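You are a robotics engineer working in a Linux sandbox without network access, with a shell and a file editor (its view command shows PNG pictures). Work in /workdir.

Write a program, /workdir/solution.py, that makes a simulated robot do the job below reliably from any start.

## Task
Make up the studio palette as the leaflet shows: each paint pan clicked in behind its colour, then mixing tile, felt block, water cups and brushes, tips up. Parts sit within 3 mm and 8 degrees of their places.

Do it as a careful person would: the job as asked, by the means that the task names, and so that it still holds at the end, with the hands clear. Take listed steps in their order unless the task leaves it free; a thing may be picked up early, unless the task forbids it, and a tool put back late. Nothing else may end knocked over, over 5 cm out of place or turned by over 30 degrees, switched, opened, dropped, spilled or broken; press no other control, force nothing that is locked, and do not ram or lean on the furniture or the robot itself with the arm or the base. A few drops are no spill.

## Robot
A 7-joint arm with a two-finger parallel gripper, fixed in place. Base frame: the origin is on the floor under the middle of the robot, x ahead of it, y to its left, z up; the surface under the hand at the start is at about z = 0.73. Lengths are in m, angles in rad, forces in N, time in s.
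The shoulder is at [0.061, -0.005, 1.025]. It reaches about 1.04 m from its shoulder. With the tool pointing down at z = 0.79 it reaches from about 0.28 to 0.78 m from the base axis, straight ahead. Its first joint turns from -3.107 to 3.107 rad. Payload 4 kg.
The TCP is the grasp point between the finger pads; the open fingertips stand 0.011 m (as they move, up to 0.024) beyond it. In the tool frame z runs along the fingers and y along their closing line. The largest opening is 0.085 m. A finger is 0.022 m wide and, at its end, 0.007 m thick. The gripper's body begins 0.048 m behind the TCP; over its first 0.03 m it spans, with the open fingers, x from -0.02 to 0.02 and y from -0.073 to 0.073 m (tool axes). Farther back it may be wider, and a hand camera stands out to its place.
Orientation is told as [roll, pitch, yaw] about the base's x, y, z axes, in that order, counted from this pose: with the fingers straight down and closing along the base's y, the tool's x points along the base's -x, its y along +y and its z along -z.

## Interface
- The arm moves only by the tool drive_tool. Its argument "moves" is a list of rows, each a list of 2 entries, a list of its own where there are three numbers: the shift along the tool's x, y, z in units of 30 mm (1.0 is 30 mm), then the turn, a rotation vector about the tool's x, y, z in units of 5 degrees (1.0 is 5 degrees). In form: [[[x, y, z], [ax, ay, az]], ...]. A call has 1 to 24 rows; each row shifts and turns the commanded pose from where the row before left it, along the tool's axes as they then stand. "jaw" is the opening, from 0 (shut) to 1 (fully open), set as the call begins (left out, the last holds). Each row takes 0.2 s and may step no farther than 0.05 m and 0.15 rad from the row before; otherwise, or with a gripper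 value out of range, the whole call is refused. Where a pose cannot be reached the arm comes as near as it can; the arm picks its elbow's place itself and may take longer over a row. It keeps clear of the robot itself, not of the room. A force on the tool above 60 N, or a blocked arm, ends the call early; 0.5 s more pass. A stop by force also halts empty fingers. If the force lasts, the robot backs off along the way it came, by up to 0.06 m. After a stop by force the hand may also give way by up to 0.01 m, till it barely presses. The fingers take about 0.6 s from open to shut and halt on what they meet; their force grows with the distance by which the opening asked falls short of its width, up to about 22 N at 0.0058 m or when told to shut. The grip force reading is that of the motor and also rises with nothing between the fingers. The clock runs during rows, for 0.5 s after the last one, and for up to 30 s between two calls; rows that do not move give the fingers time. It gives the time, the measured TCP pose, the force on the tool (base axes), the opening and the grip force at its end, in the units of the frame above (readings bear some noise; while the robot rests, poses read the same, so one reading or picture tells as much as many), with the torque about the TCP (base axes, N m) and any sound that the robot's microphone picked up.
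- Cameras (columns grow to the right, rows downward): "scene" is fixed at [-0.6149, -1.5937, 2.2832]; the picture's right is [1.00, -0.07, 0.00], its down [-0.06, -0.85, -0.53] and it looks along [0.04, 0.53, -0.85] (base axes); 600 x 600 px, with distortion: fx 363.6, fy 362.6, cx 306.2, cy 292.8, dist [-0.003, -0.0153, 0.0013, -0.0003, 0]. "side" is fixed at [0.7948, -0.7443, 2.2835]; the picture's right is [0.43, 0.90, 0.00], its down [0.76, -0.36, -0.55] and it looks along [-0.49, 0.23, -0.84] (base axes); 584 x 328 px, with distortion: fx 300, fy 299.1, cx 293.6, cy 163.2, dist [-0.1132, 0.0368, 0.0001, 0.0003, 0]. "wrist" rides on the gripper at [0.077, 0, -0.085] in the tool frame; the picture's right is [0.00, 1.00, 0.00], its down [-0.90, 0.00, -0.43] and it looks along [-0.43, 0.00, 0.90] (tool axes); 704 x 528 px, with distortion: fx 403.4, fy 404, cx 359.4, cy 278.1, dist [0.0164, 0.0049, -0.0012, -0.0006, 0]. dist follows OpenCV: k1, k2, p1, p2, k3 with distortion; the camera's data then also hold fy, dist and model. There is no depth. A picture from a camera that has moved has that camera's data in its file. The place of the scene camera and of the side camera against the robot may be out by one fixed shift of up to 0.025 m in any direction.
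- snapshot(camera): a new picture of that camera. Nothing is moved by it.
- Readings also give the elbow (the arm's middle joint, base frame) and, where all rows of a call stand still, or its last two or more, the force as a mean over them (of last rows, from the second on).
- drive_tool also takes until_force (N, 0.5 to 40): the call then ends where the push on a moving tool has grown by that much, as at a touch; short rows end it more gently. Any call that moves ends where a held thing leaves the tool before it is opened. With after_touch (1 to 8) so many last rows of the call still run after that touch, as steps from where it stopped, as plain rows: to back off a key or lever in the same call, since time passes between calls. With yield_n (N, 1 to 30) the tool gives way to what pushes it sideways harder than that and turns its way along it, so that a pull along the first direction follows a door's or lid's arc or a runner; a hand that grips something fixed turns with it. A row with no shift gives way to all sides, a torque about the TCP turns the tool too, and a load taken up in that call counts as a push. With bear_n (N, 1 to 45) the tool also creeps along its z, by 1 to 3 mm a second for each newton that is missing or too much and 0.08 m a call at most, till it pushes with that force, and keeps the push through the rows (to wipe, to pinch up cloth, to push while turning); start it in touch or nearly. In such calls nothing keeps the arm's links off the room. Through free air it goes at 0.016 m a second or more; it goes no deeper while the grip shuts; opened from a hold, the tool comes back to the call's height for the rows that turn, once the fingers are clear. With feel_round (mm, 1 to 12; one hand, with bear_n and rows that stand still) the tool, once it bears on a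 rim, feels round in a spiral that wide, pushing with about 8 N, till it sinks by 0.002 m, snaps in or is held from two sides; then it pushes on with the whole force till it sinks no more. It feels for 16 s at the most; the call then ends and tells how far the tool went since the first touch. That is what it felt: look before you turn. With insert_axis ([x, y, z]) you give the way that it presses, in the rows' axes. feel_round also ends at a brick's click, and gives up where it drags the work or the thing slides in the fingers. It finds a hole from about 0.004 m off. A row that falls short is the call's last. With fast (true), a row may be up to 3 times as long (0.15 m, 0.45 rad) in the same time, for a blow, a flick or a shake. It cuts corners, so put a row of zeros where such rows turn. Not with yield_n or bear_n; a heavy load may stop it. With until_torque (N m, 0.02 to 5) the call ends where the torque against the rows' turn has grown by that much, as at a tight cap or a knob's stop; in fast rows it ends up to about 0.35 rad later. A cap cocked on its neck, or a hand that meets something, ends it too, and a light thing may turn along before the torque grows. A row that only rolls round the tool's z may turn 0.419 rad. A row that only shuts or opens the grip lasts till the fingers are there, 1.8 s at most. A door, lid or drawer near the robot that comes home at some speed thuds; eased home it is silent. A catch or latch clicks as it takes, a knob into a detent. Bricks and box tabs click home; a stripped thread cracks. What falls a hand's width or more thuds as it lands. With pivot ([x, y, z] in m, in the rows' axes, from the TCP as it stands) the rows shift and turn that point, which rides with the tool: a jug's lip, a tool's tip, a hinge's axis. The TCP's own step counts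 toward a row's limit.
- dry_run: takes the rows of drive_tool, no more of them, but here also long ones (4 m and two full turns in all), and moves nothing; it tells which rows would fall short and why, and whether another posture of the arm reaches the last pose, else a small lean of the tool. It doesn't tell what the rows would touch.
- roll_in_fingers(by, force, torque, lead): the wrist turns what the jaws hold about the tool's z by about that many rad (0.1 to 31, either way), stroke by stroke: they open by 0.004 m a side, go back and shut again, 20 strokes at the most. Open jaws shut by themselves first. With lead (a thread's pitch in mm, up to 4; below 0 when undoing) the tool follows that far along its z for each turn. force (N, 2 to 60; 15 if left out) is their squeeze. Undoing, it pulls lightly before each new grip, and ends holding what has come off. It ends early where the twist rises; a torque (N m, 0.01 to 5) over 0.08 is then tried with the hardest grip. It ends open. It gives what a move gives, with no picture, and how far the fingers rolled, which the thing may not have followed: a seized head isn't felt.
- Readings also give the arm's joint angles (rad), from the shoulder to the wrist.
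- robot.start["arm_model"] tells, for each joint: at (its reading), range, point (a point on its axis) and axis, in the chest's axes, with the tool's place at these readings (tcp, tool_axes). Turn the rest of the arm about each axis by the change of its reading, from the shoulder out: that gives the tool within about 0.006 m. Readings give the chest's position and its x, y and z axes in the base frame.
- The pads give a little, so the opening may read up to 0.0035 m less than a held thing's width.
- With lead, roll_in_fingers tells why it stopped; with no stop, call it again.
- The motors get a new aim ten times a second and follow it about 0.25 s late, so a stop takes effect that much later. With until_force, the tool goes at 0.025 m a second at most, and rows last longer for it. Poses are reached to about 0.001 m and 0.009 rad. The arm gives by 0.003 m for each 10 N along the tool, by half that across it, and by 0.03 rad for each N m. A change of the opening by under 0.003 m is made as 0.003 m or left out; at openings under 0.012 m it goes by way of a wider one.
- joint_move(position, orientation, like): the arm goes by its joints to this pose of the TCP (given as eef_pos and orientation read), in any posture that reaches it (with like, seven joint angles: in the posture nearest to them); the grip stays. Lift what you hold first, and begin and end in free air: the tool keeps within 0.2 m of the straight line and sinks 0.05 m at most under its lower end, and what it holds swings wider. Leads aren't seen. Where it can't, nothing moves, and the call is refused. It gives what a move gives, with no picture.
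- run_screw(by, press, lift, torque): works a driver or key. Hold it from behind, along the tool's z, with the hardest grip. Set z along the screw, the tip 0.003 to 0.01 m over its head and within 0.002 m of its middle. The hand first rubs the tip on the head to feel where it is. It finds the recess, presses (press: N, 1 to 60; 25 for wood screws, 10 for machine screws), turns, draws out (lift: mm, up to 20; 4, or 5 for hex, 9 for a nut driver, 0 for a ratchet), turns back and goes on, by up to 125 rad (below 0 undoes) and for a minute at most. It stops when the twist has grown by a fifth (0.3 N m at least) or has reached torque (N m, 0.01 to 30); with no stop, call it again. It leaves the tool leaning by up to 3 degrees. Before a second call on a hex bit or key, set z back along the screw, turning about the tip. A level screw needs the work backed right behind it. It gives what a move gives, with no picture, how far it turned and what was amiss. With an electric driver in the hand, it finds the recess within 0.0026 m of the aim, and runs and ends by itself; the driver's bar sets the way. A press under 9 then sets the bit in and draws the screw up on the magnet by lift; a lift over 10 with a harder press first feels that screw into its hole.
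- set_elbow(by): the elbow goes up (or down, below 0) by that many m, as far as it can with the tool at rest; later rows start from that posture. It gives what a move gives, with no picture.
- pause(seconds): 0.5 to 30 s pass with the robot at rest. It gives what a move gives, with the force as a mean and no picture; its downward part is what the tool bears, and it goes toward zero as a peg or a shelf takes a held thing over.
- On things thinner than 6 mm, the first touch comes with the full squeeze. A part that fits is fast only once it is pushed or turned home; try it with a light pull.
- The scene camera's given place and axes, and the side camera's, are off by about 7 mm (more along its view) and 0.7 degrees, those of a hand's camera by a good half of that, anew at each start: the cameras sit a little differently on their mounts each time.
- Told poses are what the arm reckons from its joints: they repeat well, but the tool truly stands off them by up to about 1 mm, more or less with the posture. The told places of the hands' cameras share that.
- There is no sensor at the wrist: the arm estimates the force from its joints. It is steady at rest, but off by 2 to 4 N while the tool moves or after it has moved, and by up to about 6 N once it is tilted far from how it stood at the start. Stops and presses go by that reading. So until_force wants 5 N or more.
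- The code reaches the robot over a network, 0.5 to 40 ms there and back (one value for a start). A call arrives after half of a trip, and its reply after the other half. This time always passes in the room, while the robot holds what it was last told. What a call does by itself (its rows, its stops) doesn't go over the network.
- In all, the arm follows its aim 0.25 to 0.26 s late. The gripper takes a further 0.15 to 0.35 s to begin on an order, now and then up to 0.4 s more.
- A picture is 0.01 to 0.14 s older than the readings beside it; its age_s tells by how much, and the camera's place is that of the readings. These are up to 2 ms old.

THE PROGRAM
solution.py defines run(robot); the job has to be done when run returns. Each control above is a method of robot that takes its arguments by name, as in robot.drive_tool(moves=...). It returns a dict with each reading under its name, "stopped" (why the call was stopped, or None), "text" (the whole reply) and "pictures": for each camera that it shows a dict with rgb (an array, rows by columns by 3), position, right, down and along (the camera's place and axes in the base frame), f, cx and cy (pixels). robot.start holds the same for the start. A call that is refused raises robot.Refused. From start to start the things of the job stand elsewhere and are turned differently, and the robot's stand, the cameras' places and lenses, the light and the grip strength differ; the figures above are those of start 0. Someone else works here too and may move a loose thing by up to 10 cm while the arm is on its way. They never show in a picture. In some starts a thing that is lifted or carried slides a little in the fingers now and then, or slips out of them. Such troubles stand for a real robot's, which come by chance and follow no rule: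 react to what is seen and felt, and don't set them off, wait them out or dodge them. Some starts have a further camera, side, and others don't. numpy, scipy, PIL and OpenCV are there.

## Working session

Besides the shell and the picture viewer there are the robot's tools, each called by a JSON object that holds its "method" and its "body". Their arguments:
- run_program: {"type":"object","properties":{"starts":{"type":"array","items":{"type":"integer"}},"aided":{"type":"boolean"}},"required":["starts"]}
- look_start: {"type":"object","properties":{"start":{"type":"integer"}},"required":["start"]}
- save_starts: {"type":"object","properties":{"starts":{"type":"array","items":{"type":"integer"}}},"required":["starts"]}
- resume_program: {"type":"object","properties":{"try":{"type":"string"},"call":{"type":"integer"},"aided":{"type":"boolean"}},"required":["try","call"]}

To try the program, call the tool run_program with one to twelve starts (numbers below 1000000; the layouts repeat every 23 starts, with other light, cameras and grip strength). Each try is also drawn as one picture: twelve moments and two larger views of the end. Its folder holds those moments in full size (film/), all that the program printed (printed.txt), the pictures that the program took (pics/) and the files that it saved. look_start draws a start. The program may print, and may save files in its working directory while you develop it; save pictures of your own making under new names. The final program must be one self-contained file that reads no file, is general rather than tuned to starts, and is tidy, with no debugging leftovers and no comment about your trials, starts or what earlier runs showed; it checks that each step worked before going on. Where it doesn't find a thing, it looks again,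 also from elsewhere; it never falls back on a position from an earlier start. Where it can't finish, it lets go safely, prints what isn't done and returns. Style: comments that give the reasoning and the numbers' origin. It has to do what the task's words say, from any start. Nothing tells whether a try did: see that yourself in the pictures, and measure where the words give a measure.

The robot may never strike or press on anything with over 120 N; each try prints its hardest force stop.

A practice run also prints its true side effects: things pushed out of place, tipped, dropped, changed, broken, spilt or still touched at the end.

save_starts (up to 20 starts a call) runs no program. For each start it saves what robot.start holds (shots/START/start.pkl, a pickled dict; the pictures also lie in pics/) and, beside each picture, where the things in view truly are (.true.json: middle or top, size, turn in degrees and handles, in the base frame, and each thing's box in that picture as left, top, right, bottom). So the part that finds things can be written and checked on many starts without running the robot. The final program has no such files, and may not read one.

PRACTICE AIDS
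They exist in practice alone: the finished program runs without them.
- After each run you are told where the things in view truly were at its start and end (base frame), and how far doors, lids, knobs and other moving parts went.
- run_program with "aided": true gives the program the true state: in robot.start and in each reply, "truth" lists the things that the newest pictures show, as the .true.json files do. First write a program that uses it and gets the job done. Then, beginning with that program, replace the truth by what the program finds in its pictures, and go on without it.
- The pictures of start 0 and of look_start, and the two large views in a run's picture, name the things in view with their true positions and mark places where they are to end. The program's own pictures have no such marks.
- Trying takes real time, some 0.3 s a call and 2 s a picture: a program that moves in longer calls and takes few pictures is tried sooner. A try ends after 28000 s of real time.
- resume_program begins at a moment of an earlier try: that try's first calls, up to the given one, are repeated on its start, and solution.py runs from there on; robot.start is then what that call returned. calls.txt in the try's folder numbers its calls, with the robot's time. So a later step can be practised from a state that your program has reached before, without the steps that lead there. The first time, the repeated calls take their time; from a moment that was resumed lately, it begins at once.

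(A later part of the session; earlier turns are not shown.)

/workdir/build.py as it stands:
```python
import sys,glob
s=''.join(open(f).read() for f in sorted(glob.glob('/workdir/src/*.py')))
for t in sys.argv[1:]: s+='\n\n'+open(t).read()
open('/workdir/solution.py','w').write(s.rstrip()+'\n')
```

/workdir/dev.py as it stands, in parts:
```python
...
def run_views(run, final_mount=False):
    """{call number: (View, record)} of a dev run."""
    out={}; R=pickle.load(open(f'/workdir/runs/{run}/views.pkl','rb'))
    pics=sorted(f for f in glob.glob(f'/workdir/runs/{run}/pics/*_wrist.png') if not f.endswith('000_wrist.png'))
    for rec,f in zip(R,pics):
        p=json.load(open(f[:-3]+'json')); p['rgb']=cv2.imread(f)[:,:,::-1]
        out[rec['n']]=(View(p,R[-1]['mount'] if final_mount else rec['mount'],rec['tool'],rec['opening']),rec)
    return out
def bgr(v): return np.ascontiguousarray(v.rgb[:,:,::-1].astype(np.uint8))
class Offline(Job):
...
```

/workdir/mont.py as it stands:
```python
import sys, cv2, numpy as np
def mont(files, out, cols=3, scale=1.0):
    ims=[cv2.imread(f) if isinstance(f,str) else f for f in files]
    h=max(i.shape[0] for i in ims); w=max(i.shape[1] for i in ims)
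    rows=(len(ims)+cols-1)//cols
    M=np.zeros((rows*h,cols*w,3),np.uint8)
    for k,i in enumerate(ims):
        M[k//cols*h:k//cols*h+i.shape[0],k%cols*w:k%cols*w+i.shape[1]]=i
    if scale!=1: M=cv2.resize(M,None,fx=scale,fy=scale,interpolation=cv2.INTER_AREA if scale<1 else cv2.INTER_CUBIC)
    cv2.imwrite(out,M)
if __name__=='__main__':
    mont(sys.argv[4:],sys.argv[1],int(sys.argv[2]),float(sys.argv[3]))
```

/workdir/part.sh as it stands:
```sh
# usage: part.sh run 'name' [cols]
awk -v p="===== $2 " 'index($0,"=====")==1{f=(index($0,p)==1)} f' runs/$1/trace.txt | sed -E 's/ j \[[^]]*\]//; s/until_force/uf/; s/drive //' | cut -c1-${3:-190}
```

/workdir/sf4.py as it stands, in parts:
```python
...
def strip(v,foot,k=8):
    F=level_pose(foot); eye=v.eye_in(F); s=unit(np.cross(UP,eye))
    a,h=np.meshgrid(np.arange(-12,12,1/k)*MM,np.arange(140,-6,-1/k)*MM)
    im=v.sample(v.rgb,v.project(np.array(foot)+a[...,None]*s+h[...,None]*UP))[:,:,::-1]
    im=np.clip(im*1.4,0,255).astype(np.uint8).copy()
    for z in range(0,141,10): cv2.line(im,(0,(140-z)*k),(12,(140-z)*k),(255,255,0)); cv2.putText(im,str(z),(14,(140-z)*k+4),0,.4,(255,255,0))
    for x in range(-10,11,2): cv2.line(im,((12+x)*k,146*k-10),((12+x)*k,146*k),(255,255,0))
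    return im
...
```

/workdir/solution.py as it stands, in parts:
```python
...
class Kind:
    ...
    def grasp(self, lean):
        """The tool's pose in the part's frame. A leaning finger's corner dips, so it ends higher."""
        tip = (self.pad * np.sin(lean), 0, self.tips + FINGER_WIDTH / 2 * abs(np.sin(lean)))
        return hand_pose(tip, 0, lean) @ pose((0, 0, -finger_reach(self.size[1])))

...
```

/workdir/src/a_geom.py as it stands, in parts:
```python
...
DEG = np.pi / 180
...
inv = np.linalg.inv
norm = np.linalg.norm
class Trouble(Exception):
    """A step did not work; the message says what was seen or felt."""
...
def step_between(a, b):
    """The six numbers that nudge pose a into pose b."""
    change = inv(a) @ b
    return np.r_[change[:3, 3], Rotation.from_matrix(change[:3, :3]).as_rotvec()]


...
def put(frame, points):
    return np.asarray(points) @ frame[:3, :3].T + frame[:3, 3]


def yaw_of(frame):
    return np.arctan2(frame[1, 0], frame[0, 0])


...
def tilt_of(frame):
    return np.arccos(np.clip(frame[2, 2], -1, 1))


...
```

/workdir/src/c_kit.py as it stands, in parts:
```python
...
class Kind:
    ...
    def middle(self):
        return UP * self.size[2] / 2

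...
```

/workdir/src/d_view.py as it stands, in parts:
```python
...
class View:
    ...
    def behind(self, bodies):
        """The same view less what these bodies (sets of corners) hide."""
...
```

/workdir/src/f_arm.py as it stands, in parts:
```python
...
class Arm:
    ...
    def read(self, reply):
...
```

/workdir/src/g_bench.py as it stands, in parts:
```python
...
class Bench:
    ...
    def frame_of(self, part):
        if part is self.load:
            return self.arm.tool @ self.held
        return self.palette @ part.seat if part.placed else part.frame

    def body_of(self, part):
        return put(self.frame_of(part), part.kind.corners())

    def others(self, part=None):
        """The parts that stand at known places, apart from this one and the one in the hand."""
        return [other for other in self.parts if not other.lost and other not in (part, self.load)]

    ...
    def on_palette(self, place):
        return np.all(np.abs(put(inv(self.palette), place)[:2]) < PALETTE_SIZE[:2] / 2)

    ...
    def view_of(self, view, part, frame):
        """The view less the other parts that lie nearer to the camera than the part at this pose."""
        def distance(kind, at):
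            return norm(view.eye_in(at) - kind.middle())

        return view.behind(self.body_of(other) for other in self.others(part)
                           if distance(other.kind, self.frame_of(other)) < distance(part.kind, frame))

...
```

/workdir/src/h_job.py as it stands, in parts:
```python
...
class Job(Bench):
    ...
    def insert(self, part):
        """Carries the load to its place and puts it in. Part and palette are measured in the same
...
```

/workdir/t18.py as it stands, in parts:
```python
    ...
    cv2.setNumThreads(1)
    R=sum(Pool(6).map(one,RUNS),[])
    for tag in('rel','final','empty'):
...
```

```bash
cd /workdir; cat > tail_dev.py <<'EOF'
# ---- development hooks
import pickle, time, traceback
LOG=open('trace.txt','w'); VIEWS=[]; T0=time.time(); J={}
def tr(*a): print(*a,file=LOG,flush=True)
def r1(x,k=1e3,d=1): return np.round(np.asarray(x,float)*k,d).tolist()
class Spy:
    def __init__(s,r): s._r=r; s.n=0; s.start=r.start; s.Refused=r.Refused; s.truth=r.start.get('truth'); s.t=0
    def __getattr__(s,name):
        f=getattr(s._r,name)
        def g(**kw):
            s.n+=1; r=f(**kw)
            if name=='snapshot': s.truth=r.get('truth'); return r
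            if name=='dry_run':
                if 'short' in r['text']: tr(f'  #{s.n} dry',r['text'][:160].replace('\n',' '))
                return r
            s.t=r['time_s']; heard=[l for l in r['text'].split('\n') if 'heard' in l]
            tr(f"  #{s.n} t{r['time_s']} {name[:5]} {len(kw.get('moves',[]))}",{k:(round(v,2) if isinstance(v,float) else v) for k,v in kw.items() if k in('jaw','until_force','bear_n','feel_round')},r1(r['eef_pos']),r1(r['orientation'],1/DEG),'F',r['ft_force'],'w',r1(r['grip_width']),r['gripper_force'],'j',r1([r['joint angles'][i] for i in (2,3,5,6)],1,2),(r['stopped'] or '').replace('the force on the tool changed by as much as was asked','touch').split('; the commanded')[0][:120],*heard,*[l for l in r['text'].split('\n') if 'reach' in l])
            return r
        return g
def safe(f,*a,**k):
    try: f(*a,**k)
    except Exception: tr('HOOKFAIL',traceback.format_exc()[-300:])
def hook(cls,name,before=None,after=None):
    f=getattr(cls,name)
    def g(self,*a,**k):
        if before: safe(before,self,*a,**k)
        r=f(self,*a,**k)
        if after: safe(after,self,r,*a,**k)
        return r
    setattr(cls,name,g)
def fr(F): return None if F is None else (r1(F[:3,3]),r1(yaw_of(F),1/DEG),r1(tilt_of(F),1/DEG))
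_fit=fit_outline
LAST={'all':[]}
def fit_outline(outline,guess,doubt,*a,**k):
    f=_fit(outline,guess,doubt,*a,**k); LAST['f']=f; LAST['g']=guess; LAST['all'].append(round(float(f.agreement),2)); return f
def lastfit():
    if 'f' not in LAST: return ''
    f=LAST['f']; return f"d={r1(step_between(LAST['g'],f.frame))} ag {f.agreement:.2f} iv {f.in_view:.2f}"
def on_look(s,v):
    VIEWS.append(dict(n=s.robot.n,tool=v.tool,opening=s.arm.opening,mount=s.mount,palette=s.palette,desk=s.desk,rack=s.rack,load=s.load and s.load.name,held=s.held,grasp=s.grasp and (s.grasp.tips,s.grasp.width),truth=s.robot.truth,parts=[(p.frame,p.lost,p.placed,p.tone) for p in s.parts]))
    tr(f'  #{s.robot.n} PICTURE')
def near_truth(s,F):
    T=[t for t in (s.robot.truth or []) if 'palette' not in t['name'] and 'stand' not in t['name']]
    if not T or F is None: return ''
    t=min(T,key=lambda t:norm(np.array(t['centre'][:2])-F[:2,3])); return f"TRUE {t['name']} {t['centre']} {t['yaw']} {t.get('tilt')} {t.get('foot_top_z')}"
def mark(s,*a,**k): J['n']=len(LAST['all']); J['held']=s.held
def since(): return LAST['all'][J['n']:]
hook(Bench,'look',after=on_look)
hook(Bench,'spot_palette',after=lambda s,f,v:tr('spot_palette',fr(f.frame),round(f.agreement,2),round(f.in_view,2)))
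hook(Bench,'solve_mount',after=lambda s,r,S,top,d:tr('mount',r,r1(step_between(np.eye(4),s.mount)),'top',r1(top),fr(s.palette),[r1(step_between(s.palette,v.told@s.mount@inv(v.camera)@f.frame)) for v,f,_ in S if f.frame is not None]))
hook(Bench,'track_palette',before=mark,after=lambda s,r,v:tr('track',r is not None,since(),fr(r)))
def on_survey_b(s,*a): J['lost']=[p for p in s.parts if p.lost]; tr('survey for',len(J['lost']))
hook(Bench,'survey',before=on_survey_b,after=lambda s,r,*a:[tr('part',p.name,'LOST' if p.lost else 'ok',fr(p.frame),near_truth(s,p.frame)) for p in J['lost']])
hook(Bench,'find_fallen',before=mark,after=lambda s,r,p,v:tr('fallen',p.name,p.lost,fr(p.frame),sorted(since())[::-1][:6],near_truth(s,p.frame)))
hook(Job,'put_in',before=lambda s,p:tr('=====',p.name,f'real {time.time()-T0:.0f}s'))
hook(Job,'inspect',before=lambda s:tr('===== inspect real'),after=lambda s,r:tr('doubtful',[p.name for p in s.parts if not p.placed]))
hook(Job,'turn_over',before=lambda s,p:tr('turn_over',p.name,fr(p.frame)))
hook(Job,'plan',after=lambda s,r,p,g:tr('plan',r and ('lean',r1(np.pi-tilt_of(r[0].tips),1/DEG),'w',r1(r[0].width),'turn',r1(yaw_of(r[1].turn),1/DEG),r1(r[1].opening),r1(r[1].cost,1))))
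hook(Job,'locate',before=mark,after=lambda s,r,v,p,g:tr('locate',fr(r),'moved',r1(step_between(g,r)),since(),near_truth(s,r)))
hook(Job,'see_load',before=mark,after=lambda s,r,*a:tr('see_load',r1(step_between(J['held'],s.held)),since(),near_truth(s,s.frame_of(s.load))))
def on_seated(s,r,v,p,seat):
    f,h=r; off=put(f.frame,p.kind.middle())-put(seat,p.kind.middle())
    tr('seated',h,p.name,f'ag {f.agreement:.2f} iv {f.in_view:.2f} off',r1([norm(off[:2]),off[2]]),'turn',r1(norm(step_between(seat,f.frame)[3:]),1/DEG),near_truth(s,seat))
hook(Job,'fit_seated',after=on_seated)
def on_check(s):
    if s.load and s.palette is not None and s.on_palette(s.frame_of(s.load)[:3,3]) and s.arm.stopped:
        tr('contact foot rel seat',r1(put(inv(s.palette),s.frame_of(s.load)[:3,3])-s.load.seat[:3,3],1e3,2))
hook(Bench,'check_load',before=on_check)
_ti=Trouble.__init__
def ti(s,m): _ti(s,m); tr('TROUBLE',m,lastfit(),LAST['all'][-16:])
Trouble.__init__=ti
_run=run
def run(robot):
    try: _run(Spy(robot))
    finally:
        pickle.dump(VIEWS,open('views.pkl','wb')); tr(f'end real {time.time()-T0:.0f}s'); LOG.close()
EOF
cat > digest.py <<'EOF'
import sys,re,glob,ast,numpy as np
def L(s): return ast.literal_eval(s)
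def lists(l): return [L(x) for x in re.findall(r'\[[-\d., e]*\]',l)]
for d in sorted(glob.glob(f'runs/{sys.argv[1]}*' if 'start' in sys.argv[1] else f'runs/{sys.argv[1]}_start*'),key=lambda d:int(d.split('start')[1])):
    try: T=open(d+'/trace.txt').read().split('\n')
    except FileNotFoundError: continue
    part='setup'; notes=[]; ag={'track':[],'locate':[],'load':[],'home':[]}; feels=[]; snaps=0; pics=0; t_first=None; t=n=0; worst=[0,0,0]
    for l in T:
        if l.startswith('====='):
            part=l[6:].split(' real')[0].replace('paint ','')
        m=re.match(r'  #(\d+) t([\d.]+)',l)
        if m: n,t=int(m[1]),float(m[2])
        if 'PICTURE' in l: pics+=1
        if 'feel_round' in l: feels.append(part.replace('pan ',''))
        snaps+='snap' in l
        if l.startswith('track True'): ag['track'].append(lists(l)[0][0])
        if l.startswith('seated True'):
            if part!='inspect': ag['home'].append((float(re.search(r'ag ([\d.]+)',l)[1]),part))
            worst=np.maximum(worst,np.abs(lists(l)[0]+[float(re.search(r'turn ([\d.]+)',l)[1])]))
        if l.startswith('locate'):
            _,mv,a=lists(l)[:3]; ag['locate'].append((max(a[1:]),part))
            if np.hypot(*mv[:2])>3.5 or len(a)>6: notes.append(f'{part} #{n} locate moved {mv} {a}')
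        if l.startswith('see_load'):
            a,b=lists(l)[:2]; ag['load'].append((max(b),part))
            if np.linalg.norm(a[:3])>1.6 or max(map(abs,a[3:]))>30: notes.append(f'{part} #{n} load {a} {b[0]} {max(b)}')
        if re.match('TROUBLE|mount False|HOOKFAIL|seated False|track False|fallen|turn_over',l) or 'heard' in l and 'snap' not in l or ' dry ' in l: notes.append(f'{part} #{n} '+l.strip()[:200])
        elif m and re.search(r'stopped|reach',l) and not re.search('touch|it sank',l): notes.append(f'{part} '+l.strip()[:260])
    print(d[5:],f'end {t} pics {pics} snaps {snaps} feels {feels} min',{k:min(v) for k,v in ag.items() if v},'worst home',worst,T[-2])
    for x in notes[:int(sys.argv[2]) if len(sys.argv)>2 else 12]: print('    ',x)
EOF
python build.py tail_dev.py && (cd /tmp && timeout 60 python -c "
import sys; sys.path.insert(0,'/workdir'); import solution; print('ok')"); python -m pyflakes --version; cat t13.py | head -12
```

```text
ok
from dev import *
import sys
RUNS=[f'012_start{i}' for i in range(1,5)]+[f'013_start{i}' for i in range(5,17)]
def brush_cases(run):
    """views in which a brush stands in the rack, with its pose"""
    V=run_views(run,True); last=list(V.values())
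    # rack poses from the last survey
    fs=[]
    for v,rec in last:
        for t in rec['truth'] or []:
            if 'brush' in t['name'] and 'stand' not in t['name'] and 'rack' not in t['name'] and abs(t['centre'][2]-0.805)<0.0015 and t['centre'][1]<-0.15:
                yield v,rec,np.array(t['centre'])
python3.13: No module named pyflakes
```

{"method": "run_program", "body": {"starts": [6,15], "aided": true}}

```text
start 6: the program ran to its end; ended at 574 s after 406 calls; force stops 0; side effects: none; picture: runs/014_start6/film.png
truly, at the start (base frame, m): studio palette middle [0.551, 0.066, 0.751], turned -91.0 degrees; water cup middle [0.643, -0.169, 0.757], turned -93.0 degrees; mop brush middle [0.706, -0.178, 0.805], turned -93.0 degrees; water cup middle [0.639, -0.249, 0.757], turned -93.0 degrees; mop brush middle [0.702, -0.248, 0.805], turned -93.0 degrees; mixing tile middle [0.58, -0.206, 0.746], turned -93.0 degrees; felt blotting block middle [0.504, -0.2, 0.749], turned 23.0 degrees; yellow paint pan middle [0.644, 0.36, 0.742], turned -90.0 degrees; orange paint pan middle [0.528, 0.304, 0.742], turned -90.0 degrees; red paint pan middle [0.702, 0.416, 0.742], turned -90.0 degrees; pink paint pan middle [0.586, 0.36, 0.742], turned -90.0 degrees; purple paint pan middle [0.702, 0.304, 0.742], turned -90.0 degrees; blue paint pan middle [0.528, 0.416, 0.742], turned -90.0 degrees; teal paint pan middle [0.586, 0.304, 0.742], turned -90.0 degrees; green paint pan middle [0.702, 0.36, 0.742], turned -90.0 degrees; brown paint pan middle [0.528, 0.36, 0.742], turned -90.0 degrees
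truly, at the end (base frame, m): studio palette middle [0.544, 0.061, 0.751], turned -91.0 degrees; water cup middle [0.491, -0.053, 0.763], turned -85.0 degrees; mop brush middle [0.606, -0.031, 0.817], turned -106.0 degrees; water cup middle [0.548, -0.054, 0.763], turned -104.0 degrees; mop brush middle [0.604, -0.075, 0.817], turned -107.0 degrees; mixing tile middle [0.607, 0.144, 0.752], turned -91.0 degrees; felt blotting block middle [0.604, 0.041, 0.755], turned 88.0 degrees; yellow paint pan middle [0.555, 0.186, 0.752], turned -91.0 degrees; orange paint pan middle [0.554, 0.151, 0.752], turned -91.0 degrees; red paint pan middle [0.554, 0.116, 0.752], turned -91.0 degrees; pink paint pan middle [0.553, 0.081, 0.752], turned -91.0 degrees; purple paint pan middle [0.552, 0.046, 0.752], turned -91.0 degrees; blue paint pan middle [0.551, 0.011, 0.752], turned -91.0 degrees; teal paint pan middle [0.499, 0.187, 0.752], turned -91.0 degrees; green paint pan middle [0.498, 0.152, 0.752], turned -91.0 degrees; brown paint pan middle [0.498, 0.117, 0.752], turned -91.0 degrees
Try 1 of 6: mixing tile is not where it was seen
The palette is made up.

start 15: the program ran to its end; ended at 548 s after 397 calls; force stops 0; side effects: none; picture: runs/014_start15/film.png
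truly, at the start (base frame, m): studio palette middle [0.541, 0.015, 0.751], turned -84.0 degrees; water cup middle [0.645, -0.239, 0.757], turned -90.0 degrees; mop brush middle [0.708, -0.245, 0.805], turned -90.0 degrees; water cup middle [0.645, -0.319, 0.757], turned -90.0 degrees; mop brush middle [0.708, -0.315, 0.805], turned -90.0 degrees; mixing tile middle [0.584, -0.279, 0.746], turned -90.0 degrees; felt blotting block middle [0.525, -0.278, 0.749], turned -90.0 degrees; yellow paint pan middle [0.644, 0.31, 0.742], turned -90.0 degrees; orange paint pan middle [0.528, 0.254, 0.742], turned -90.0 degrees; red paint pan middle [0.702, 0.366, 0.742], turned -90.0 degrees; pink paint pan middle [0.586, 0.31, 0.742], turned -90.0 degrees; purple paint pan middle [0.702, 0.254, 0.742], turned -90.0 degrees; blue paint pan middle [0.528, 0.366, 0.742], turned -90.0 degrees; teal paint pan middle [0.586, 0.254, 0.742], turned -90.0 degrees; green paint pan middle [0.702, 0.31, 0.742], turned -90.0 degrees; brown paint pan middle [0.528, 0.31, 0.742], turned -90.0 degrees
truly, at the end (base frame, m): studio palette middle [0.537, 0.014, 0.751], turned -83.0 degrees; water cup middle [0.499, -0.106, 0.763], turned -94.0 degrees; mop brush middle [0.61, -0.069, 0.817], turned -95.0 degrees; water cup middle [0.557, -0.099, 0.763], turned -105.0 degrees; mop brush middle [0.615, -0.113, 0.817], turned -105.0 degrees; mixing tile middle [0.587, 0.105, 0.752], turned -83.0 degrees; felt blotting block middle [0.599, 0.003, 0.755], turned -83.0 degrees; yellow paint pan middle [0.531, 0.139, 0.752], turned -83.0 degrees; orange paint pan middle [0.535, 0.104, 0.752], turned -83.0 degrees; red paint pan middle [0.539, 0.07, 0.752], turned -83.0 degrees; pink paint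 pan middle [0.543, 0.035, 0.752], turned -84.0 degrees; purple paint pan middle [0.547, 0.0, 0.752], turned -84.0 degrees; blue paint pan middle [0.551, -0.035, 0.752], turned -83.0 degrees; teal paint pan middle [0.475, 0.133, 0.752], turned -83.0 degrees; green paint pan middle [0.479, 0.098, 0.752], turned -84.0 degrees; brown paint pan middle [0.483, 0.063, 0.752], turned -83.0 degrees
The palette is made up.
```

```bash
cd /workdir; python digest.py 014 20; grep -E "^track|=====" runs/014_start6/trace.txt | cut -c1-110 | head -90
```

```text
014_start6 end 574.1 pics 68 snaps 12 feels ['3', '4', '5', '6', '7', '9', '12', 'brush 1'] min {'track': 0.95, 'locate': (0.86, 'water cup 1'), 'load': (0.88, 'brush 2'), 'home': (0.9, 'water cup 1')} worst home [1.7 2.6 0.8] end real 580s
     pan 8 #186 load [0.6, -0.1, -2.6, 0.6, -8.3, 1.4] 0.83 0.96
     mixing tile #288 TROUBLE mixing tile is not where it was seen d=[0.0, 0.0, 0.0, 0.0, -0.0, 0.0] ag 0.00 iv 0.00 [0.98, 0.96, 0.0, 0.0, 0.0, 0.0, 0.0, 0.0, 0.0, 0.0, 0.0, 0.0, 0.0, 0.0, 0.0, 0.0]
014_start15 end 548.3 pics 68 snaps 12 feels ['3', '6', '9'] min {'track': 0.91, 'locate': (0.82, 'water cup 2'), 'load': (0.89, 'pan 3'), 'home': (0.9, 'water cup 1')} worst home [1.5 2.  1.1] end real 536s
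     pan 5 #123 load [-0.2, 0.0, -1.7, 0.8, -14.8, -4.7] 0.82 0.93
     inspect #391 seated False brush 1 ag 0.00 iv 0.00 off [0.0, 0.0] turn 0.0 TRUE mop brush [0.615, -0.113, 0.817] -105.0 0 [0.75, 0.885]
     inspect #393 seated False brush 1 ag 1.00 iv 0.08 off [1.1, 0.1] turn 1.8 TRUE mop brush [0.615, -0.113, 0.817] -105.0 0 [0.75, 0.885]
track True [0.96] ([550.2, 66.8, 749.9], -91.6, 0.2)
===== paint pan 1 real 67s
track True [0.99] ([550.2, 66.8, 749.8], -91.6, 0.1)
track True [0.99] ([550.2, 66.6, 749.7], -91.6, 0.1)
===== paint pan 2 real 113s
track True [0.99] ([550.1, 66.9, 750.0], -91.6, 0.1)
track True [0.98] ([550.1, 66.5, 749.8], -91.6, 0.2)
===== paint pan 3 real 131s
track True [0.98] ([550.2, 66.6, 749.9], -91.6, 0.2)
track True [0.98] ([549.5, 66.6, 749.8], -91.5, 0.2)
===== paint pan 4 real 158s
track True [0.99] ([550.0, 66.7, 750.0], -91.5, 0.1)
track True [0.99] ([549.1, 65.8, 749.9], -91.5, 0.1)
===== paint pan 5 real 186s
track True [0.99] ([549.1, 66.0, 749.9], -91.5, 0.1)
track True [0.98] ([547.4, 64.6, 750.1], -91.5, 0.1)
===== paint pan 6 real 217s
track True [0.98] ([547.4, 64.5, 750.2], -91.5, 0.1)
track True [0.98] ([545.7, 63.8, 750.0], -91.8, 0.1)
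===== paint pan 7 real 249s
track True [0.97] ([545.3, 63.5, 749.9], -91.9, 0.1)
track True [0.97] ([545.2, 62.2, 749.9], -91.6, 0.1)
===== paint pan 8 real 282s
track True [0.96] ([545.1, 62.3, 749.6], -91.6, 0.2)
track True [0.97] ([545.2, 62.3, 749.8], -91.5, 0.2)
===== paint pan 9 real 307s
track True [0.97] ([545.1, 62.1, 749.9], -91.6, 0.2)
track True [0.96] ([543.7, 61.2, 749.8], -91.3, 0.2)
===== paint pan 10 real 339s
track True [0.97] ([543.6, 61.1, 749.9], -91.3, 0.1)
track True [0.97] ([543.6, 61.0, 750.1], -91.3, 0.1)
===== paint pan 11 real 362s
track True [0.98] ([544.0, 61.2, 749.9], -91.2, 0.1)
track True [0.98] ([543.9, 61.1, 749.9], -91.3, 0.1)
===== paint pan 12 real 384s
track True [0.97] ([544.1, 61.4, 749.9], -91.2, 0.1)
track True [0.98] ([543.7, 61.5, 750.1], -91.3, 0.1)
===== mixing tile real 422s
===== mixing tile real 426s
track True [1.0] ([543.4, 61.8, 749.9], -91.4, 0.1)
track True [0.99] ([543.4, 61.8, 749.9], -91.4, 0.2)
===== felt block real 460s
track True [0.97] ([543.8, 61.8, 750.0], -91.3, 0.1)
track True [0.96] ([543.8, 61.7, 750.0], -91.4, 0.1)
===== water cup 1 real 477s
track True [0.98] ([544.1, 61.6, 750.0], -91.4, 0.1)
track True [0.97] ([543.8, 61.8, 750.1], -91.3, 0.1)
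===== water cup 2 real 496s
track True [0.98] ([544.4, 61.7, 750.0], -91.3, 0.2)
track True [0.98] ([544.1, 61.5, 749.9], -91.3, 0.2)
===== brush 1 real 519s
track True [0.96] ([544.5, 62.1, 750.0], -91.5, 0.4)
track True [0.97] ([543.8, 61.7, 749.1], -91.2, 0.3)
===== brush 2 real 550s
track True [0.95] ([544.2, 61.7, 749.8], -91.4, 0.4)
track True [0.97] ([544.2, 62.1, 749.4], -91.3, 0.3)
===== inspect real
track True [0.96] ([543.5, 61.9, 750.0], -91.3, 0.2)
```

View /workdir/runs/014_start6/film.png

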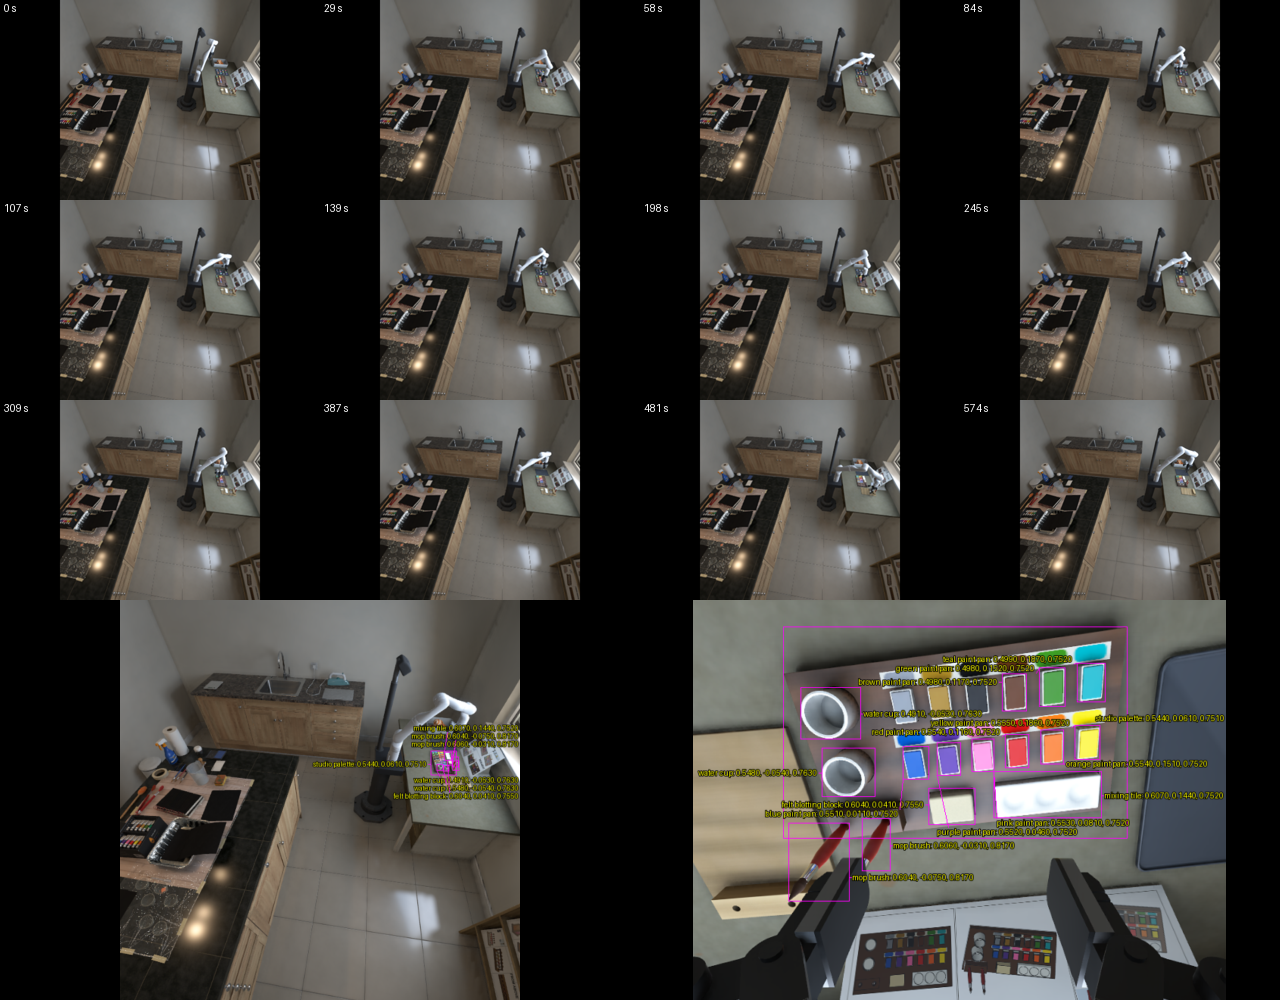

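```bash
cd /workdir; sh part.sh 014_start6 'mixing tile' 170 | head -40; sh part.sh 014_start6 'paint pan 5' 200; cat > t19.py <<'EOF'
from dev import *
V=run_views('014_start6')
n=[k for k in V if 280<k<292][0]
v,rec=V[n]; j=Offline(rec); p=j.parts[12]
w=j.view_of(v,p,p.frame)
im=bgr(v).copy(); im[w.area<0.5]//=3
cv2.imwrite('v/a.png',im); print(n,w.area.mean(),v.area.mean())
for o in j.others(p):
    print(o.name, np.round(put(inv(v.camera),j.body_of(o))[:,2].min(),3), v.behind([j.body_of(o)]).area.mean().round(2))
EOF
timeout 200 python t19.py
```

```text
===== mixing tile real 422s
plan ('lean', 10.0, 'w', 37.9, 'turn', 180.0, 49.9, 0.6)
  #287 t413.3 3 {} [494.4, 13.1, 806.0] [-0.1, -0.2, -1.4] F [-1.2, -1.6, -0.4] w 0.0 34.4 
  #288 t416.9 15 {'jaw': 0.59} [580.5, -201.6, 805.8] [-0.1, -10.0, -93.0] F [-0.2, 0.0, -0.7] w 49.8 0.1 
  #289 PICTURE
TROUBLE mixing tile is not where it was seen d=[0.0, 0.0, 0.0, 0.0, -0.0, 0.0] ag 0.00 iv 0.00 [0.98, 0.96, 0.0, 0.0, 0.0, 0.0, 0.0, 0.0, 0.0, 0.0, 0.0, 0.0, 0.0, 0.0, 0.
===== mixing tile real 426s
survey for 6
  #290 t419.2 8 {} [580.2, -202.7, 950.3] [0.0, -10.0, -93.0] F [-1.0, -0.1, 1.0] w 49.8 0.1 
  #291 t421.9 11 {'jaw': 0.82} [624.6, -205.9, 950.1] [0.0, -0.2, -33.3] F [-0.7, 0.3, 1.0] w 70.7 0.0 
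  #292 PICTURE
  #293 t427.1 3 {'jaw': 0.82} [647.9, -212.6, 949.8] [-0.1, -0.1, -33.3] F [-1.2, -1.1, 0.1] w 70.7 0.1 
  #294 PICTURE
  #295 t431.2 13 {'jaw': 0.82} [653.3, -211.2, 949.5] [0.0, 0.0, -113.4] F [-1.2, -1.1, 0.6] w 70.7 0.0 
  #296 PICTURE
part mixing tile ok ([570.0, -234.5, 737.9], 86.2, 0.1) TRUE mixing tile [0.571, -0.235, 0.746] -94.0 0 [0.738, 0.754]
part felt block ok ([501.5, -200.6, 734.2], 23.4, 0.1) TRUE felt blotting block [0.504, -0.2, 0.749] 23.0 0 [0.738, 0.76]
part water cup 1 ok ([638.3, -248.8, 738.0], 1.5, 0.0) TRUE water cup [0.639, -0.249, 0.757] -93.0 0 [0.738, 0.776]
part water cup 2 ok ([642.5, -169.0, 738.0], 0.4, 0.1) TRUE water cup [0.643, -0.169, 0.757] -93.0 0 [0.738, 0.776]
part brush 1 ok ([701.3, -246.9, 738.1], 0.7, 0.1) TRUE mop brush [0.702, -0.248, 0.805] -93.0 0 [0.738, 0.873]
part brush 2 ok ([704.8, -177.3, 738.2], 0.0, 0.1) TRUE mop brush [0.706, -0.178, 0.805] -93.0 0 [0.738, 0.873]
plan ('lean', 10.0, 'w', 37.9, 'turn', 180.0, 49.9, 1.5)
  #298 t434.2 5 {'jaw': 0.59} [570.4, -231.2, 950.0] [0.0, -10.0, -93.8] F [-1.5, -1.8, -0.5] w 50.2 0.0 
  #299 t436.3 8 {} [570.2, -231.8, 805.9] [0.0, -10.1, -93.8] F [-0.9, -0.6, 0.4] w 49.8 0.1 
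  #300 PICTURE
locate ([570.1, -234.7, 737.9], -93.9, 0.0) moved [0.2, 0.1, 0.1, 0.5, 0.8, -0.8] [0.95, 0.44, 0.54, 0.94, 0.94] TRUE mixing tile [0.571, -0.235, 0.746] -94.0 0 [0.738, 0
  #301 t438.7 8 {'uf': 8} [570.3, -231.3, 769.8] [-0.1, -10.0, -93.8] F [-0.5, -1.1, 0.3] w 49.8 0.0 
  #302 t440.0 1 {'jaw': 0.0} [570.2, -231.2, 769.7] [0.0, -10.0, -93.8] F [-1.2, -0.8, 0.3] w 38.0 42.9 
  #304 t441.4 4 {} [570.0, -231.8, 807.9] [0.0, -10.0, -93.8] F [-2.4, -0.7, -2.5] w 38.0 42.9 
  #305 t445.4 17 {} [606.2, 148.6, 807.8] [0.1, -9.9, -91.6] F [-0.4, -1.6, -0.5] w 38.0 42.6 
  #306 PICTURE
track True [1.0] ([543.4, 61.8, 749.9], -91.4, 0.1)
see_load [-0.2, -0.3, 0.0, 3.5, 4.1, 2.2] [0.94, 0.94, 0.94, 0.58] TRUE mixing tile [0.606, 0.145, 0.784] -91.0 0 [0.776, 0.792]
  #307 t447.3 6 {'uf': 8} [606.0, 147.7, 785.0] [0.1, -9.9, -91.6] F [-1.0, -1.5, -0.6] w 38.0 42.5 
  #308 t450.1 11 {'uf': 6} [606.6, 148.3, 775.8] [-0.1, -10.1, -91.6] F [-1.4, -1.7, 0.3] w 38.0 43.3 stopped in row 11: touch
contact foot rel seat [0.21, 0.58, 0.05]
contact foot rel seat [0.21, 0.58, 0.05]
  #309 t450.8 1 {} [606.3, 148.4, 776.1] [-0.2, -10.2, -91.6] F [-1.0, -1.4, -1.3] w 38.0 42.9 
  #310 t452.0 1 {'jaw': 0.59} [606.5, 148.4, 776.3] [-0.1, -10.2, -91.6] F [-1.1, -1.3, 0.0] w 50.5 0.0 
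  #312 t453.1 3 {} [606.2, 147.6, 812.5] [-0.1, -10.2, -91.6] F [-1.2, -2.1, 0.2] w 50.5 0.0 
===== paint pan 5 real 186s
plan ('lean', 8.0, 'w', 20.0, 'turn', 0.0, 32.0, 0.0)
  #113 t173.0 2 {} [558.4, 85.4, 803.0] [0.2, 0.0, -1.5] F [-1.8, -1.4, -1.2] w 0.0 34.6 
  #114 t175.1 7 {'jaw': 0.38} [698.1, 304.2, 803.0] [-0.2, -8.0, -0.3] F [-1.2, -1.3, 0.2] w 31.9 0.1 
  #115 PICTURE
locate ([701.2, 304.5, 733.9], -0.2, 0.0) moved [-0.2, 0.1, -0.1, -0.5, 0.3, 1.2] [0.96, 0.84, 0.96, 0.71, 0.96] TRUE purple paint pan [0.702, 0.304, 0.742] -90.0 0 [0.734, 0.75]
  #116 t177.4 8 {'uf': 8} [698.3, 304.5, 766.3] [-0.2, -8.0, -0.3] F [0.3, -1.2, 0.3] w 31.9 0.2 
  #117 t178.9 1 {'jaw': 0.0} [698.9, 304.6, 767.4] [-0.2, -8.0, -0.3] F [0.0, -1.1, -0.8] w 20.1 43.0 
  #119 t180.3 4 {} [698.8, 304.4, 809.9] [-0.2, -8.0, -0.3] F [-0.5, -0.4, -0.6] w 20.1 42.8 
  #120 t183.0 11 {} [554.8, 50.8, 810.0] [-0.2, -7.8, -1.3] F [-1.3, -1.1, -0.6] w 20.1 43.3 
  #121 PICTURE
track True [0.99] ([549.1, 66.0, 749.9], -91.5, 0.1)
see_load [0.1, 0.1, 0.0, 0.2, -8.2, -2.1] [0.99, 0.99, 0.99, 0.41] TRUE purple paint pan [0.558, 0.05, 0.784] -91.0 0 [0.776, 0.792]
  #122 t184.9 6 {'uf': 8} [555.3, 50.9, 786.0] [-0.2, -7.8, -1.3] F [-0.9, -3.0, 1.2] w 20.1 43.0 
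  #123 t186.7 11 {'uf': 6} [555.5, 50.9, 783.0] [-0.2, -7.8, -1.3] F [-0.7, -2.4, 0.8] w 20.1 42.4 stopped in row 6: touch
contact foot rel seat [-0.07, 0.92, 5.5]
  #124 t197.7 2 {'bear_n': 9, 'feel_round': 3} [552.7, 49.1, 778.5] [0.6, -8.4, -1.7] F [-2.9, -1.7, 1.6] w 20.1 42.2 stopped in row 2: it sank and bears again, or is held from two sides
contact foot rel seat [1.39, -1.46, 1.03]
  #125 t198.4 1 {} [552.7, 49.1, 778.5] [0.6, -8.5, -1.7] F [-2.9, -1.8, 1.2] w 20.1 43.2 
  #126 t199.8 1 {'jaw': 0.31} [553.3, 50.0, 779.2] [0.6, -8.5, -1.7] F [-1.3, -0.1, -0.3] w 25.5 0.0 
  #128 t201.0 3 {} [553.5, 49.5, 813.6] [0.6, -8.5, -1.7] F [-1.6, 0.0, 0.5] w 25.5 0.1 
  #129 PICTURE
track True [0.98] ([547.4, 64.6, 750.1], -91.5, 0.1)
seated True paint pan 5 ag 0.96 iv 1.00 off [0.4, 0.9] turn 0.5 TRUE purple paint pan [0.556, 0.049, 0.753] -92.0 0 [0.745, 0.761]
  #131 t202.4 3 {'jaw': 0.0} [554.8, 49.9, 813.2] [0.2, 0.0, -1.6] F [0.0, -1.1, 0.4] w 0.0 34.7 
  #132 t203.5 3 {} [555.7, 49.6, 790.1] [0.2, -0.1, -1.6] F [-1.3, -0.8, 0.0] w 0.0 34.9 
  #133 t207.2 18 {'uf': 27} [555.4, 49.3, 783.7] [0.1, 0.0, -1.6] F [-3.4, -1.3, 1.8] w 0.0 33.2 stopped in row 16: touch heard: snap
281 0.63658154 0.76146317
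paint pan 1 0.173 0.76
paint pan 2 0.173 0.75
paint pan 3 0.174 0.75
paint pan 4 0.174 0.75
paint pan 5 0.174 0.76
paint pan 6 0.174 0.75
paint pan 7 0.142 0.76
paint pan 8 0.142 0.75
paint pan 9 0.142 0.74
paint pan 10 0.142 0.74
paint pan 11 0.143 0.75
paint pan 12 0.141 0.75
felt block 0.145 0.76
water cup 1 0.213 0.76
water cup 2 0.212 0.76
brush 1 0.176 0.76
brush 2 0.175 0.76
```

```bash
cd /workdir; sed -i 's/280<k<292/285<k<290/' t19.py; timeout 200 python t19.py; grep -E "contact|=====" runs/014_start6/trace.txt | awk '/=====/{p=$0; n=0} /contact/{n++; if(n==1) print p, $0}' | cut -c1-100;  grep -E "contact|=====" runs/014_start15/trace.txt | awk '/=====/{p=$0; n=0} /contact/{n++; if(n==1) print p, $0}' | cut -c1-100
```

```text
289 0.6831848 0.7780002
paint pan 1 -0.089 0.78
paint pan 2 -0.068 0.78
paint pan 3 -0.048 0.78
paint pan 4 -0.028 0.78
paint pan 5 -0.007 0.78
paint pan 6 0.013 0.78
paint pan 7 -0.088 0.78
paint pan 8 -0.068 0.78
paint pan 9 -0.047 0.78
paint pan 10 -0.027 0.78
paint pan 11 -0.007 0.78
paint pan 12 0.014 0.78
felt block 0.129 0.73
water cup 1 0.096 0.68
water cup 2 0.142 0.76
brush 1 0.029 0.78
brush 2 0.069 0.76
===== paint pan 1 real 67s contact foot rel seat [0.27, 0.05, 1.34]
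===== paint pan 2 real 113s contact foot rel seat [-0.12, 0.04, 2.16]
===== paint pan 3 real 131s contact foot rel seat [0.04, 0.24, 5.12]
===== paint pan 4 real 158s contact foot rel seat [-0.29, 0.55, 5.79]
===== paint pan 5 real 186s contact foot rel seat [-0.07, 0.92, 5.5]
===== paint pan 6 real 217s contact foot rel seat [-0.23, 0.35, 5.08]
===== paint pan 7 real 249s contact foot rel seat [-0.64, -0.15, 4.7]
===== paint pan 8 real 282s contact foot rel seat [0.16, 0.16, 1.15]
===== paint pan 9 real 307s contact foot rel seat [0.06, 0.75, 4.76]
===== paint pan 10 real 339s contact foot rel seat [0.25, 0.15, 1.28]
===== paint pan 11 real 362s contact foot rel seat [-0.37, 0.17, 1.17]
===== paint pan 12 real 384s contact foot rel seat [0.09, 0.42, 5.37]
===== mixing tile real 426s contact foot rel seat [0.21, 0.58, 0.05]
===== felt block real 460s contact foot rel seat [0.64, 0.44, 0.23]
===== water cup 1 real 477s contact foot rel seat [0.31, -0.3, 0.28]
===== water cup 2 real 496s contact foot rel seat [0.21, 0.57, 0.0]
===== brush 1 real 519s contact foot rel seat [0.84, 1.06, 22.15]
===== brush 2 real 550s contact foot rel seat [0.58, -0.15, 0.62]
===== paint pan 1 real 62s contact foot rel seat [-0.33, -0.31, 1.2]
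===== paint pan 2 real 126s contact foot rel seat [-0.37, -0.01, 1.59]
===== paint pan 3 real 144s contact foot rel seat [-0.27, 0.52, 6.77]
===== paint pan 4 real 173s contact foot rel seat [0.03, 0.14, 1.57]
===== paint pan 5 real 192s contact foot rel seat [0.38, 0.22, 1.19]
===== paint pan 6 real 212s contact foot rel seat [-0.26, -0.09, 5.99]
===== paint pan 7 real 247s contact foot rel seat [-0.36, 0.26, 0.22]
===== paint pan 8 real 269s contact foot rel seat [-0.1, 0.41, 1.15]
===== paint pan 9 real 293s contact foot rel seat [0.11, 0.2, 4.65]
===== paint pan 10 real 328s contact foot rel seat [-0.07, 0.43, 0.93]
===== paint pan 11 real 351s contact foot rel seat [-0.18, -0.32, 1.31]
===== paint pan 12 real 372s contact foot rel seat [-0.18, 0.38, 1.22]
===== mixing tile real 399s contact foot rel seat [0.48, 0.2, 0.39]
===== felt block real 420s contact foot rel seat [0.55, 0.11, 0.24]
===== water cup 1 real 439s contact foot rel seat [0.19, 0.61, -0.14]
===== water cup 2 real 458s contact foot rel seat [-0.44, 0.26, 0.32]
===== brush 1 real 477s contact foot rel seat [-0.3, -0.24, 0.62]
===== brush 2 real 498s contact foot rel seat [0.06, -1.21, 0.46]
```

View /workdir/v/a.png

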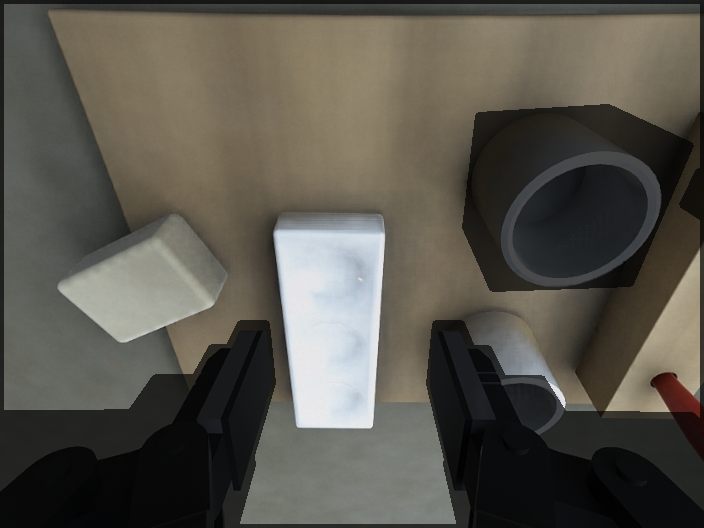

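```bash
cd /workdir; sed -i 's/R=sum(Pool(6).map(one,RUNS),\[\])/R=sum(map(one,RUNS),[]); pickle.dump(R,open("R18.pkl","wb"))/; /multiprocessing/d' t18.py; (OMP_NUM_THREADS=1 timeout 1500 python t18.py > t18.out 2>&1 &) ; grep -h "^seated" runs/014_start6/trace.txt | cut -c1-150
```

```text
seated True paint pan 1 ag 0.97 iv 1.00 off [0.4, 1.1] turn 0.4 TRUE yellow paint pan [0.563, 0.191, 0.753] -92.0 0 [0.745, 0.761]
seated True paint pan 2 ag 0.95 iv 1.00 off [0.4, 1.1] turn 0.1 TRUE orange paint pan [0.562, 0.156, 0.753] -91.0 0 [0.745, 0.761]
seated True paint pan 3 ag 0.98 iv 1.00 off [0.3, 0.8] turn 0.4 TRUE red paint pan [0.56, 0.121, 0.753] -91.0 0 [0.745, 0.761]
seated True paint pan 4 ag 0.99 iv 1.00 off [0.3, 1.3] turn 0.4 TRUE pink paint pan [0.559, 0.086, 0.753] -92.0 0 [0.745, 0.761]
seated True paint pan 5 ag 0.96 iv 1.00 off [0.4, 0.9] turn 0.5 TRUE purple paint pan [0.556, 0.049, 0.753] -92.0 0 [0.745, 0.761]
seated True paint pan 6 ag 0.97 iv 1.00 off [0.3, 1.1] turn 0.4 TRUE blue paint pan [0.553, 0.014, 0.753] -92.0 0 [0.745, 0.761]
seated True paint pan 7 ag 0.97 iv 1.00 off [0.6, 1.1] turn 0.7 TRUE teal paint pan [0.502, 0.189, 0.753] -91.0 0 [0.745, 0.761]
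seated True paint pan 8 ag 0.95 iv 1.00 off [0.2, 0.8] turn 0.6 TRUE green paint pan [0.5, 0.154, 0.753] -91.0 0 [0.745, 0.761]
seated True paint pan 9 ag 0.96 iv 1.00 off [0.4, 1.0] turn 0.7 TRUE brown paint pan [0.498, 0.117, 0.753] -92.0 0 [0.745, 0.761]
seated True paint pan 10 ag 0.98 iv 1.00 off [0.3, 1.0] turn 0.3 TRUE brown paint pan [0.498, 0.117, 0.752] -91.0 0 [0.744, 0.76]
seated True paint pan 11 ag 0.93 iv 1.00 off [0.2, 1.1] turn 0.6 TRUE purple paint pan [0.552, 0.046, 0.752] -91.0 0 [0.744, 0.76]
seated True paint pan 12 ag 0.96 iv 1.00 off [0.1, 1.3] turn 0.4 TRUE blue paint pan [0.551, 0.011, 0.752] -91.0 0 [0.744, 0.76]
seated True mixing tile ag 0.99 iv 1.00 off [0.6, 0.2] turn 0.3 TRUE mixing tile [0.607, 0.144, 0.752] -91.0 0 [0.744, 0.76]
seated True felt block ag 1.00 iv 1.00 off [0.6, 0.3] turn 0.3 TRUE felt blotting block [0.604, 0.041, 0.755] 88.0 0 [0.744, 0.766]
seated True water cup 1 ag 0.90 iv 1.00 off [0.2, 0.1] turn 0.1 TRUE water cup [0.548, -0.054, 0.763] -104.0 0 [0.744, 0.782]
seated True water cup 2 ag 0.92 iv 1.00 off [0.6, 0.5] turn 0.3 TRUE water cup [0.491, -0.053, 0.763] -85.0 0 [0.744, 0.782]
seated True brush 1 ag 0.99 iv 1.00 off [1.7, 2.6] turn 0.4 TRUE mop brush [0.604, -0.075, 0.817] -107.0 0 [0.75, 0.885]
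seated True brush 2 ag 0.98 iv 1.00 off [1.2, 2.3] turn 0.3 TRUE mop brush [0.606, -0.031, 0.817] -106.0 0 [0.75, 0.885]
seated True paint pan 1 ag 0.95 iv 1.00 off [0.2, -0.2] turn 0.2 TRUE yellow paint pan [0.555, 0.186, 0.752] -91.0 0 [0.744, 0.76]
seated True paint pan 2 ag 0.96 iv 1.00 off [0.3, -0.3] turn 0.2 TRUE orange paint pan [0.554, 0.151, 0.752] -91.0 0 [0.744, 0.76]
seated True paint pan 3 ag 0.89 iv 1.00 off [0.2, -0.4] turn 0.8 TRUE red paint pan [0.554, 0.116, 0.752] -91.0 0 [0.744, 0.76]
seated True paint pan 4 ag 0.99 iv 1.00 off [0.1, -0.3] turn 0.1 TRUE pink paint pan [0.553, 0.081, 0.752] -91.0 0 [0.744, 0.76]
seated True paint pan 5 ag 0.97 iv 1.00 off [0.1, 0.0] turn 0.5 TRUE purple paint pan [0.552, 0.046, 0.752] -91.0 0 [0.744, 0.76]
seated True paint pan 6 ag 0.96 iv 1.00 off [0.2, -0.1] turn 0.4 TRUE blue paint pan [0.551, 0.011, 0.752] -91.0 0 [0.744, 0.76]
seated True paint pan 7 ag 1.00 iv 1.00 off [0.1, 0.4] turn 0.6 TRUE teal paint pan [0.499, 0.187, 0.752] -91.0 0 [0.744, 0.76]
seated True paint pan 8 ag 0.99 iv 1.00 off [0.2, 0.0] turn 0.4 TRUE green paint pan [0.498, 0.152, 0.752] -91.0 0 [0.744, 0.76]
seated True paint pan 9 ag 0.99 iv 1.00 off [0.2, -0.2] turn 0.3 TRUE brown paint pan [0.498, 0.117, 0.752] -91.0 0 [0.744, 0.76]
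seated True paint pan 10 ag 0.99 iv 1.00 off [0.1, 0.1] turn 0.3 TRUE brown paint pan [0.498, 0.117, 0.752] -91.0 0 [0.744, 0.76]
seated True paint pan 11 ag 0.99 iv 1.00 off [0.0, -0.2] turn 0.3 TRUE purple paint pan [0.552, 0.046, 0.752] -91.0 0 [0.744, 0.76]
seated True paint pan 12 ag 0.99 iv 1.00 off [0.1, -0.2] turn 0.4 TRUE blue paint pan [0.551, 0.011, 0.752] -91.0 0 [0.744, 0.76]
seated True mixing tile ag 0.98 iv 1.00 off [1.0, 0.3] turn 0.3 TRUE mixing tile [0.607, 0.144, 0.752] -91.0 0 [0.744, 0.76]
seated True felt block ag 0.95 iv 1.00 off [0.8, -0.1] turn 0.6 TRUE felt blotting block [0.604, 0.041, 0.755] 88.0 0 [0.744, 0.766]
seated True water cup 1 ag 0.92 iv 1.00 off [0.5, -0.2] turn 0.1 TRUE water cup [0.548, -0.054, 0.763] -104.0 0 [0.744, 0.782]
seated True water cup 2 ag 0.95 iv 1.00 off [0.8, -0.0] turn 0.2 TRUE water cup [0.491, -0.053, 0.763] -85.0 0 [0.744, 0.782]
seated True brush 1 ag 1.00 iv 0.65 off [0.2, 0.1] turn 0.5 TRUE mop brush [0.604, -0.075, 0.817] -107.0 0 [0.75, 0.885]
seated True brush 2 ag 1.00 iv 0.35 off [0.6, -0.2] turn 0.3 TRUE mop brush [0.606, -0.031, 0.817] -106.0 0 [0.75, 0.885]
```

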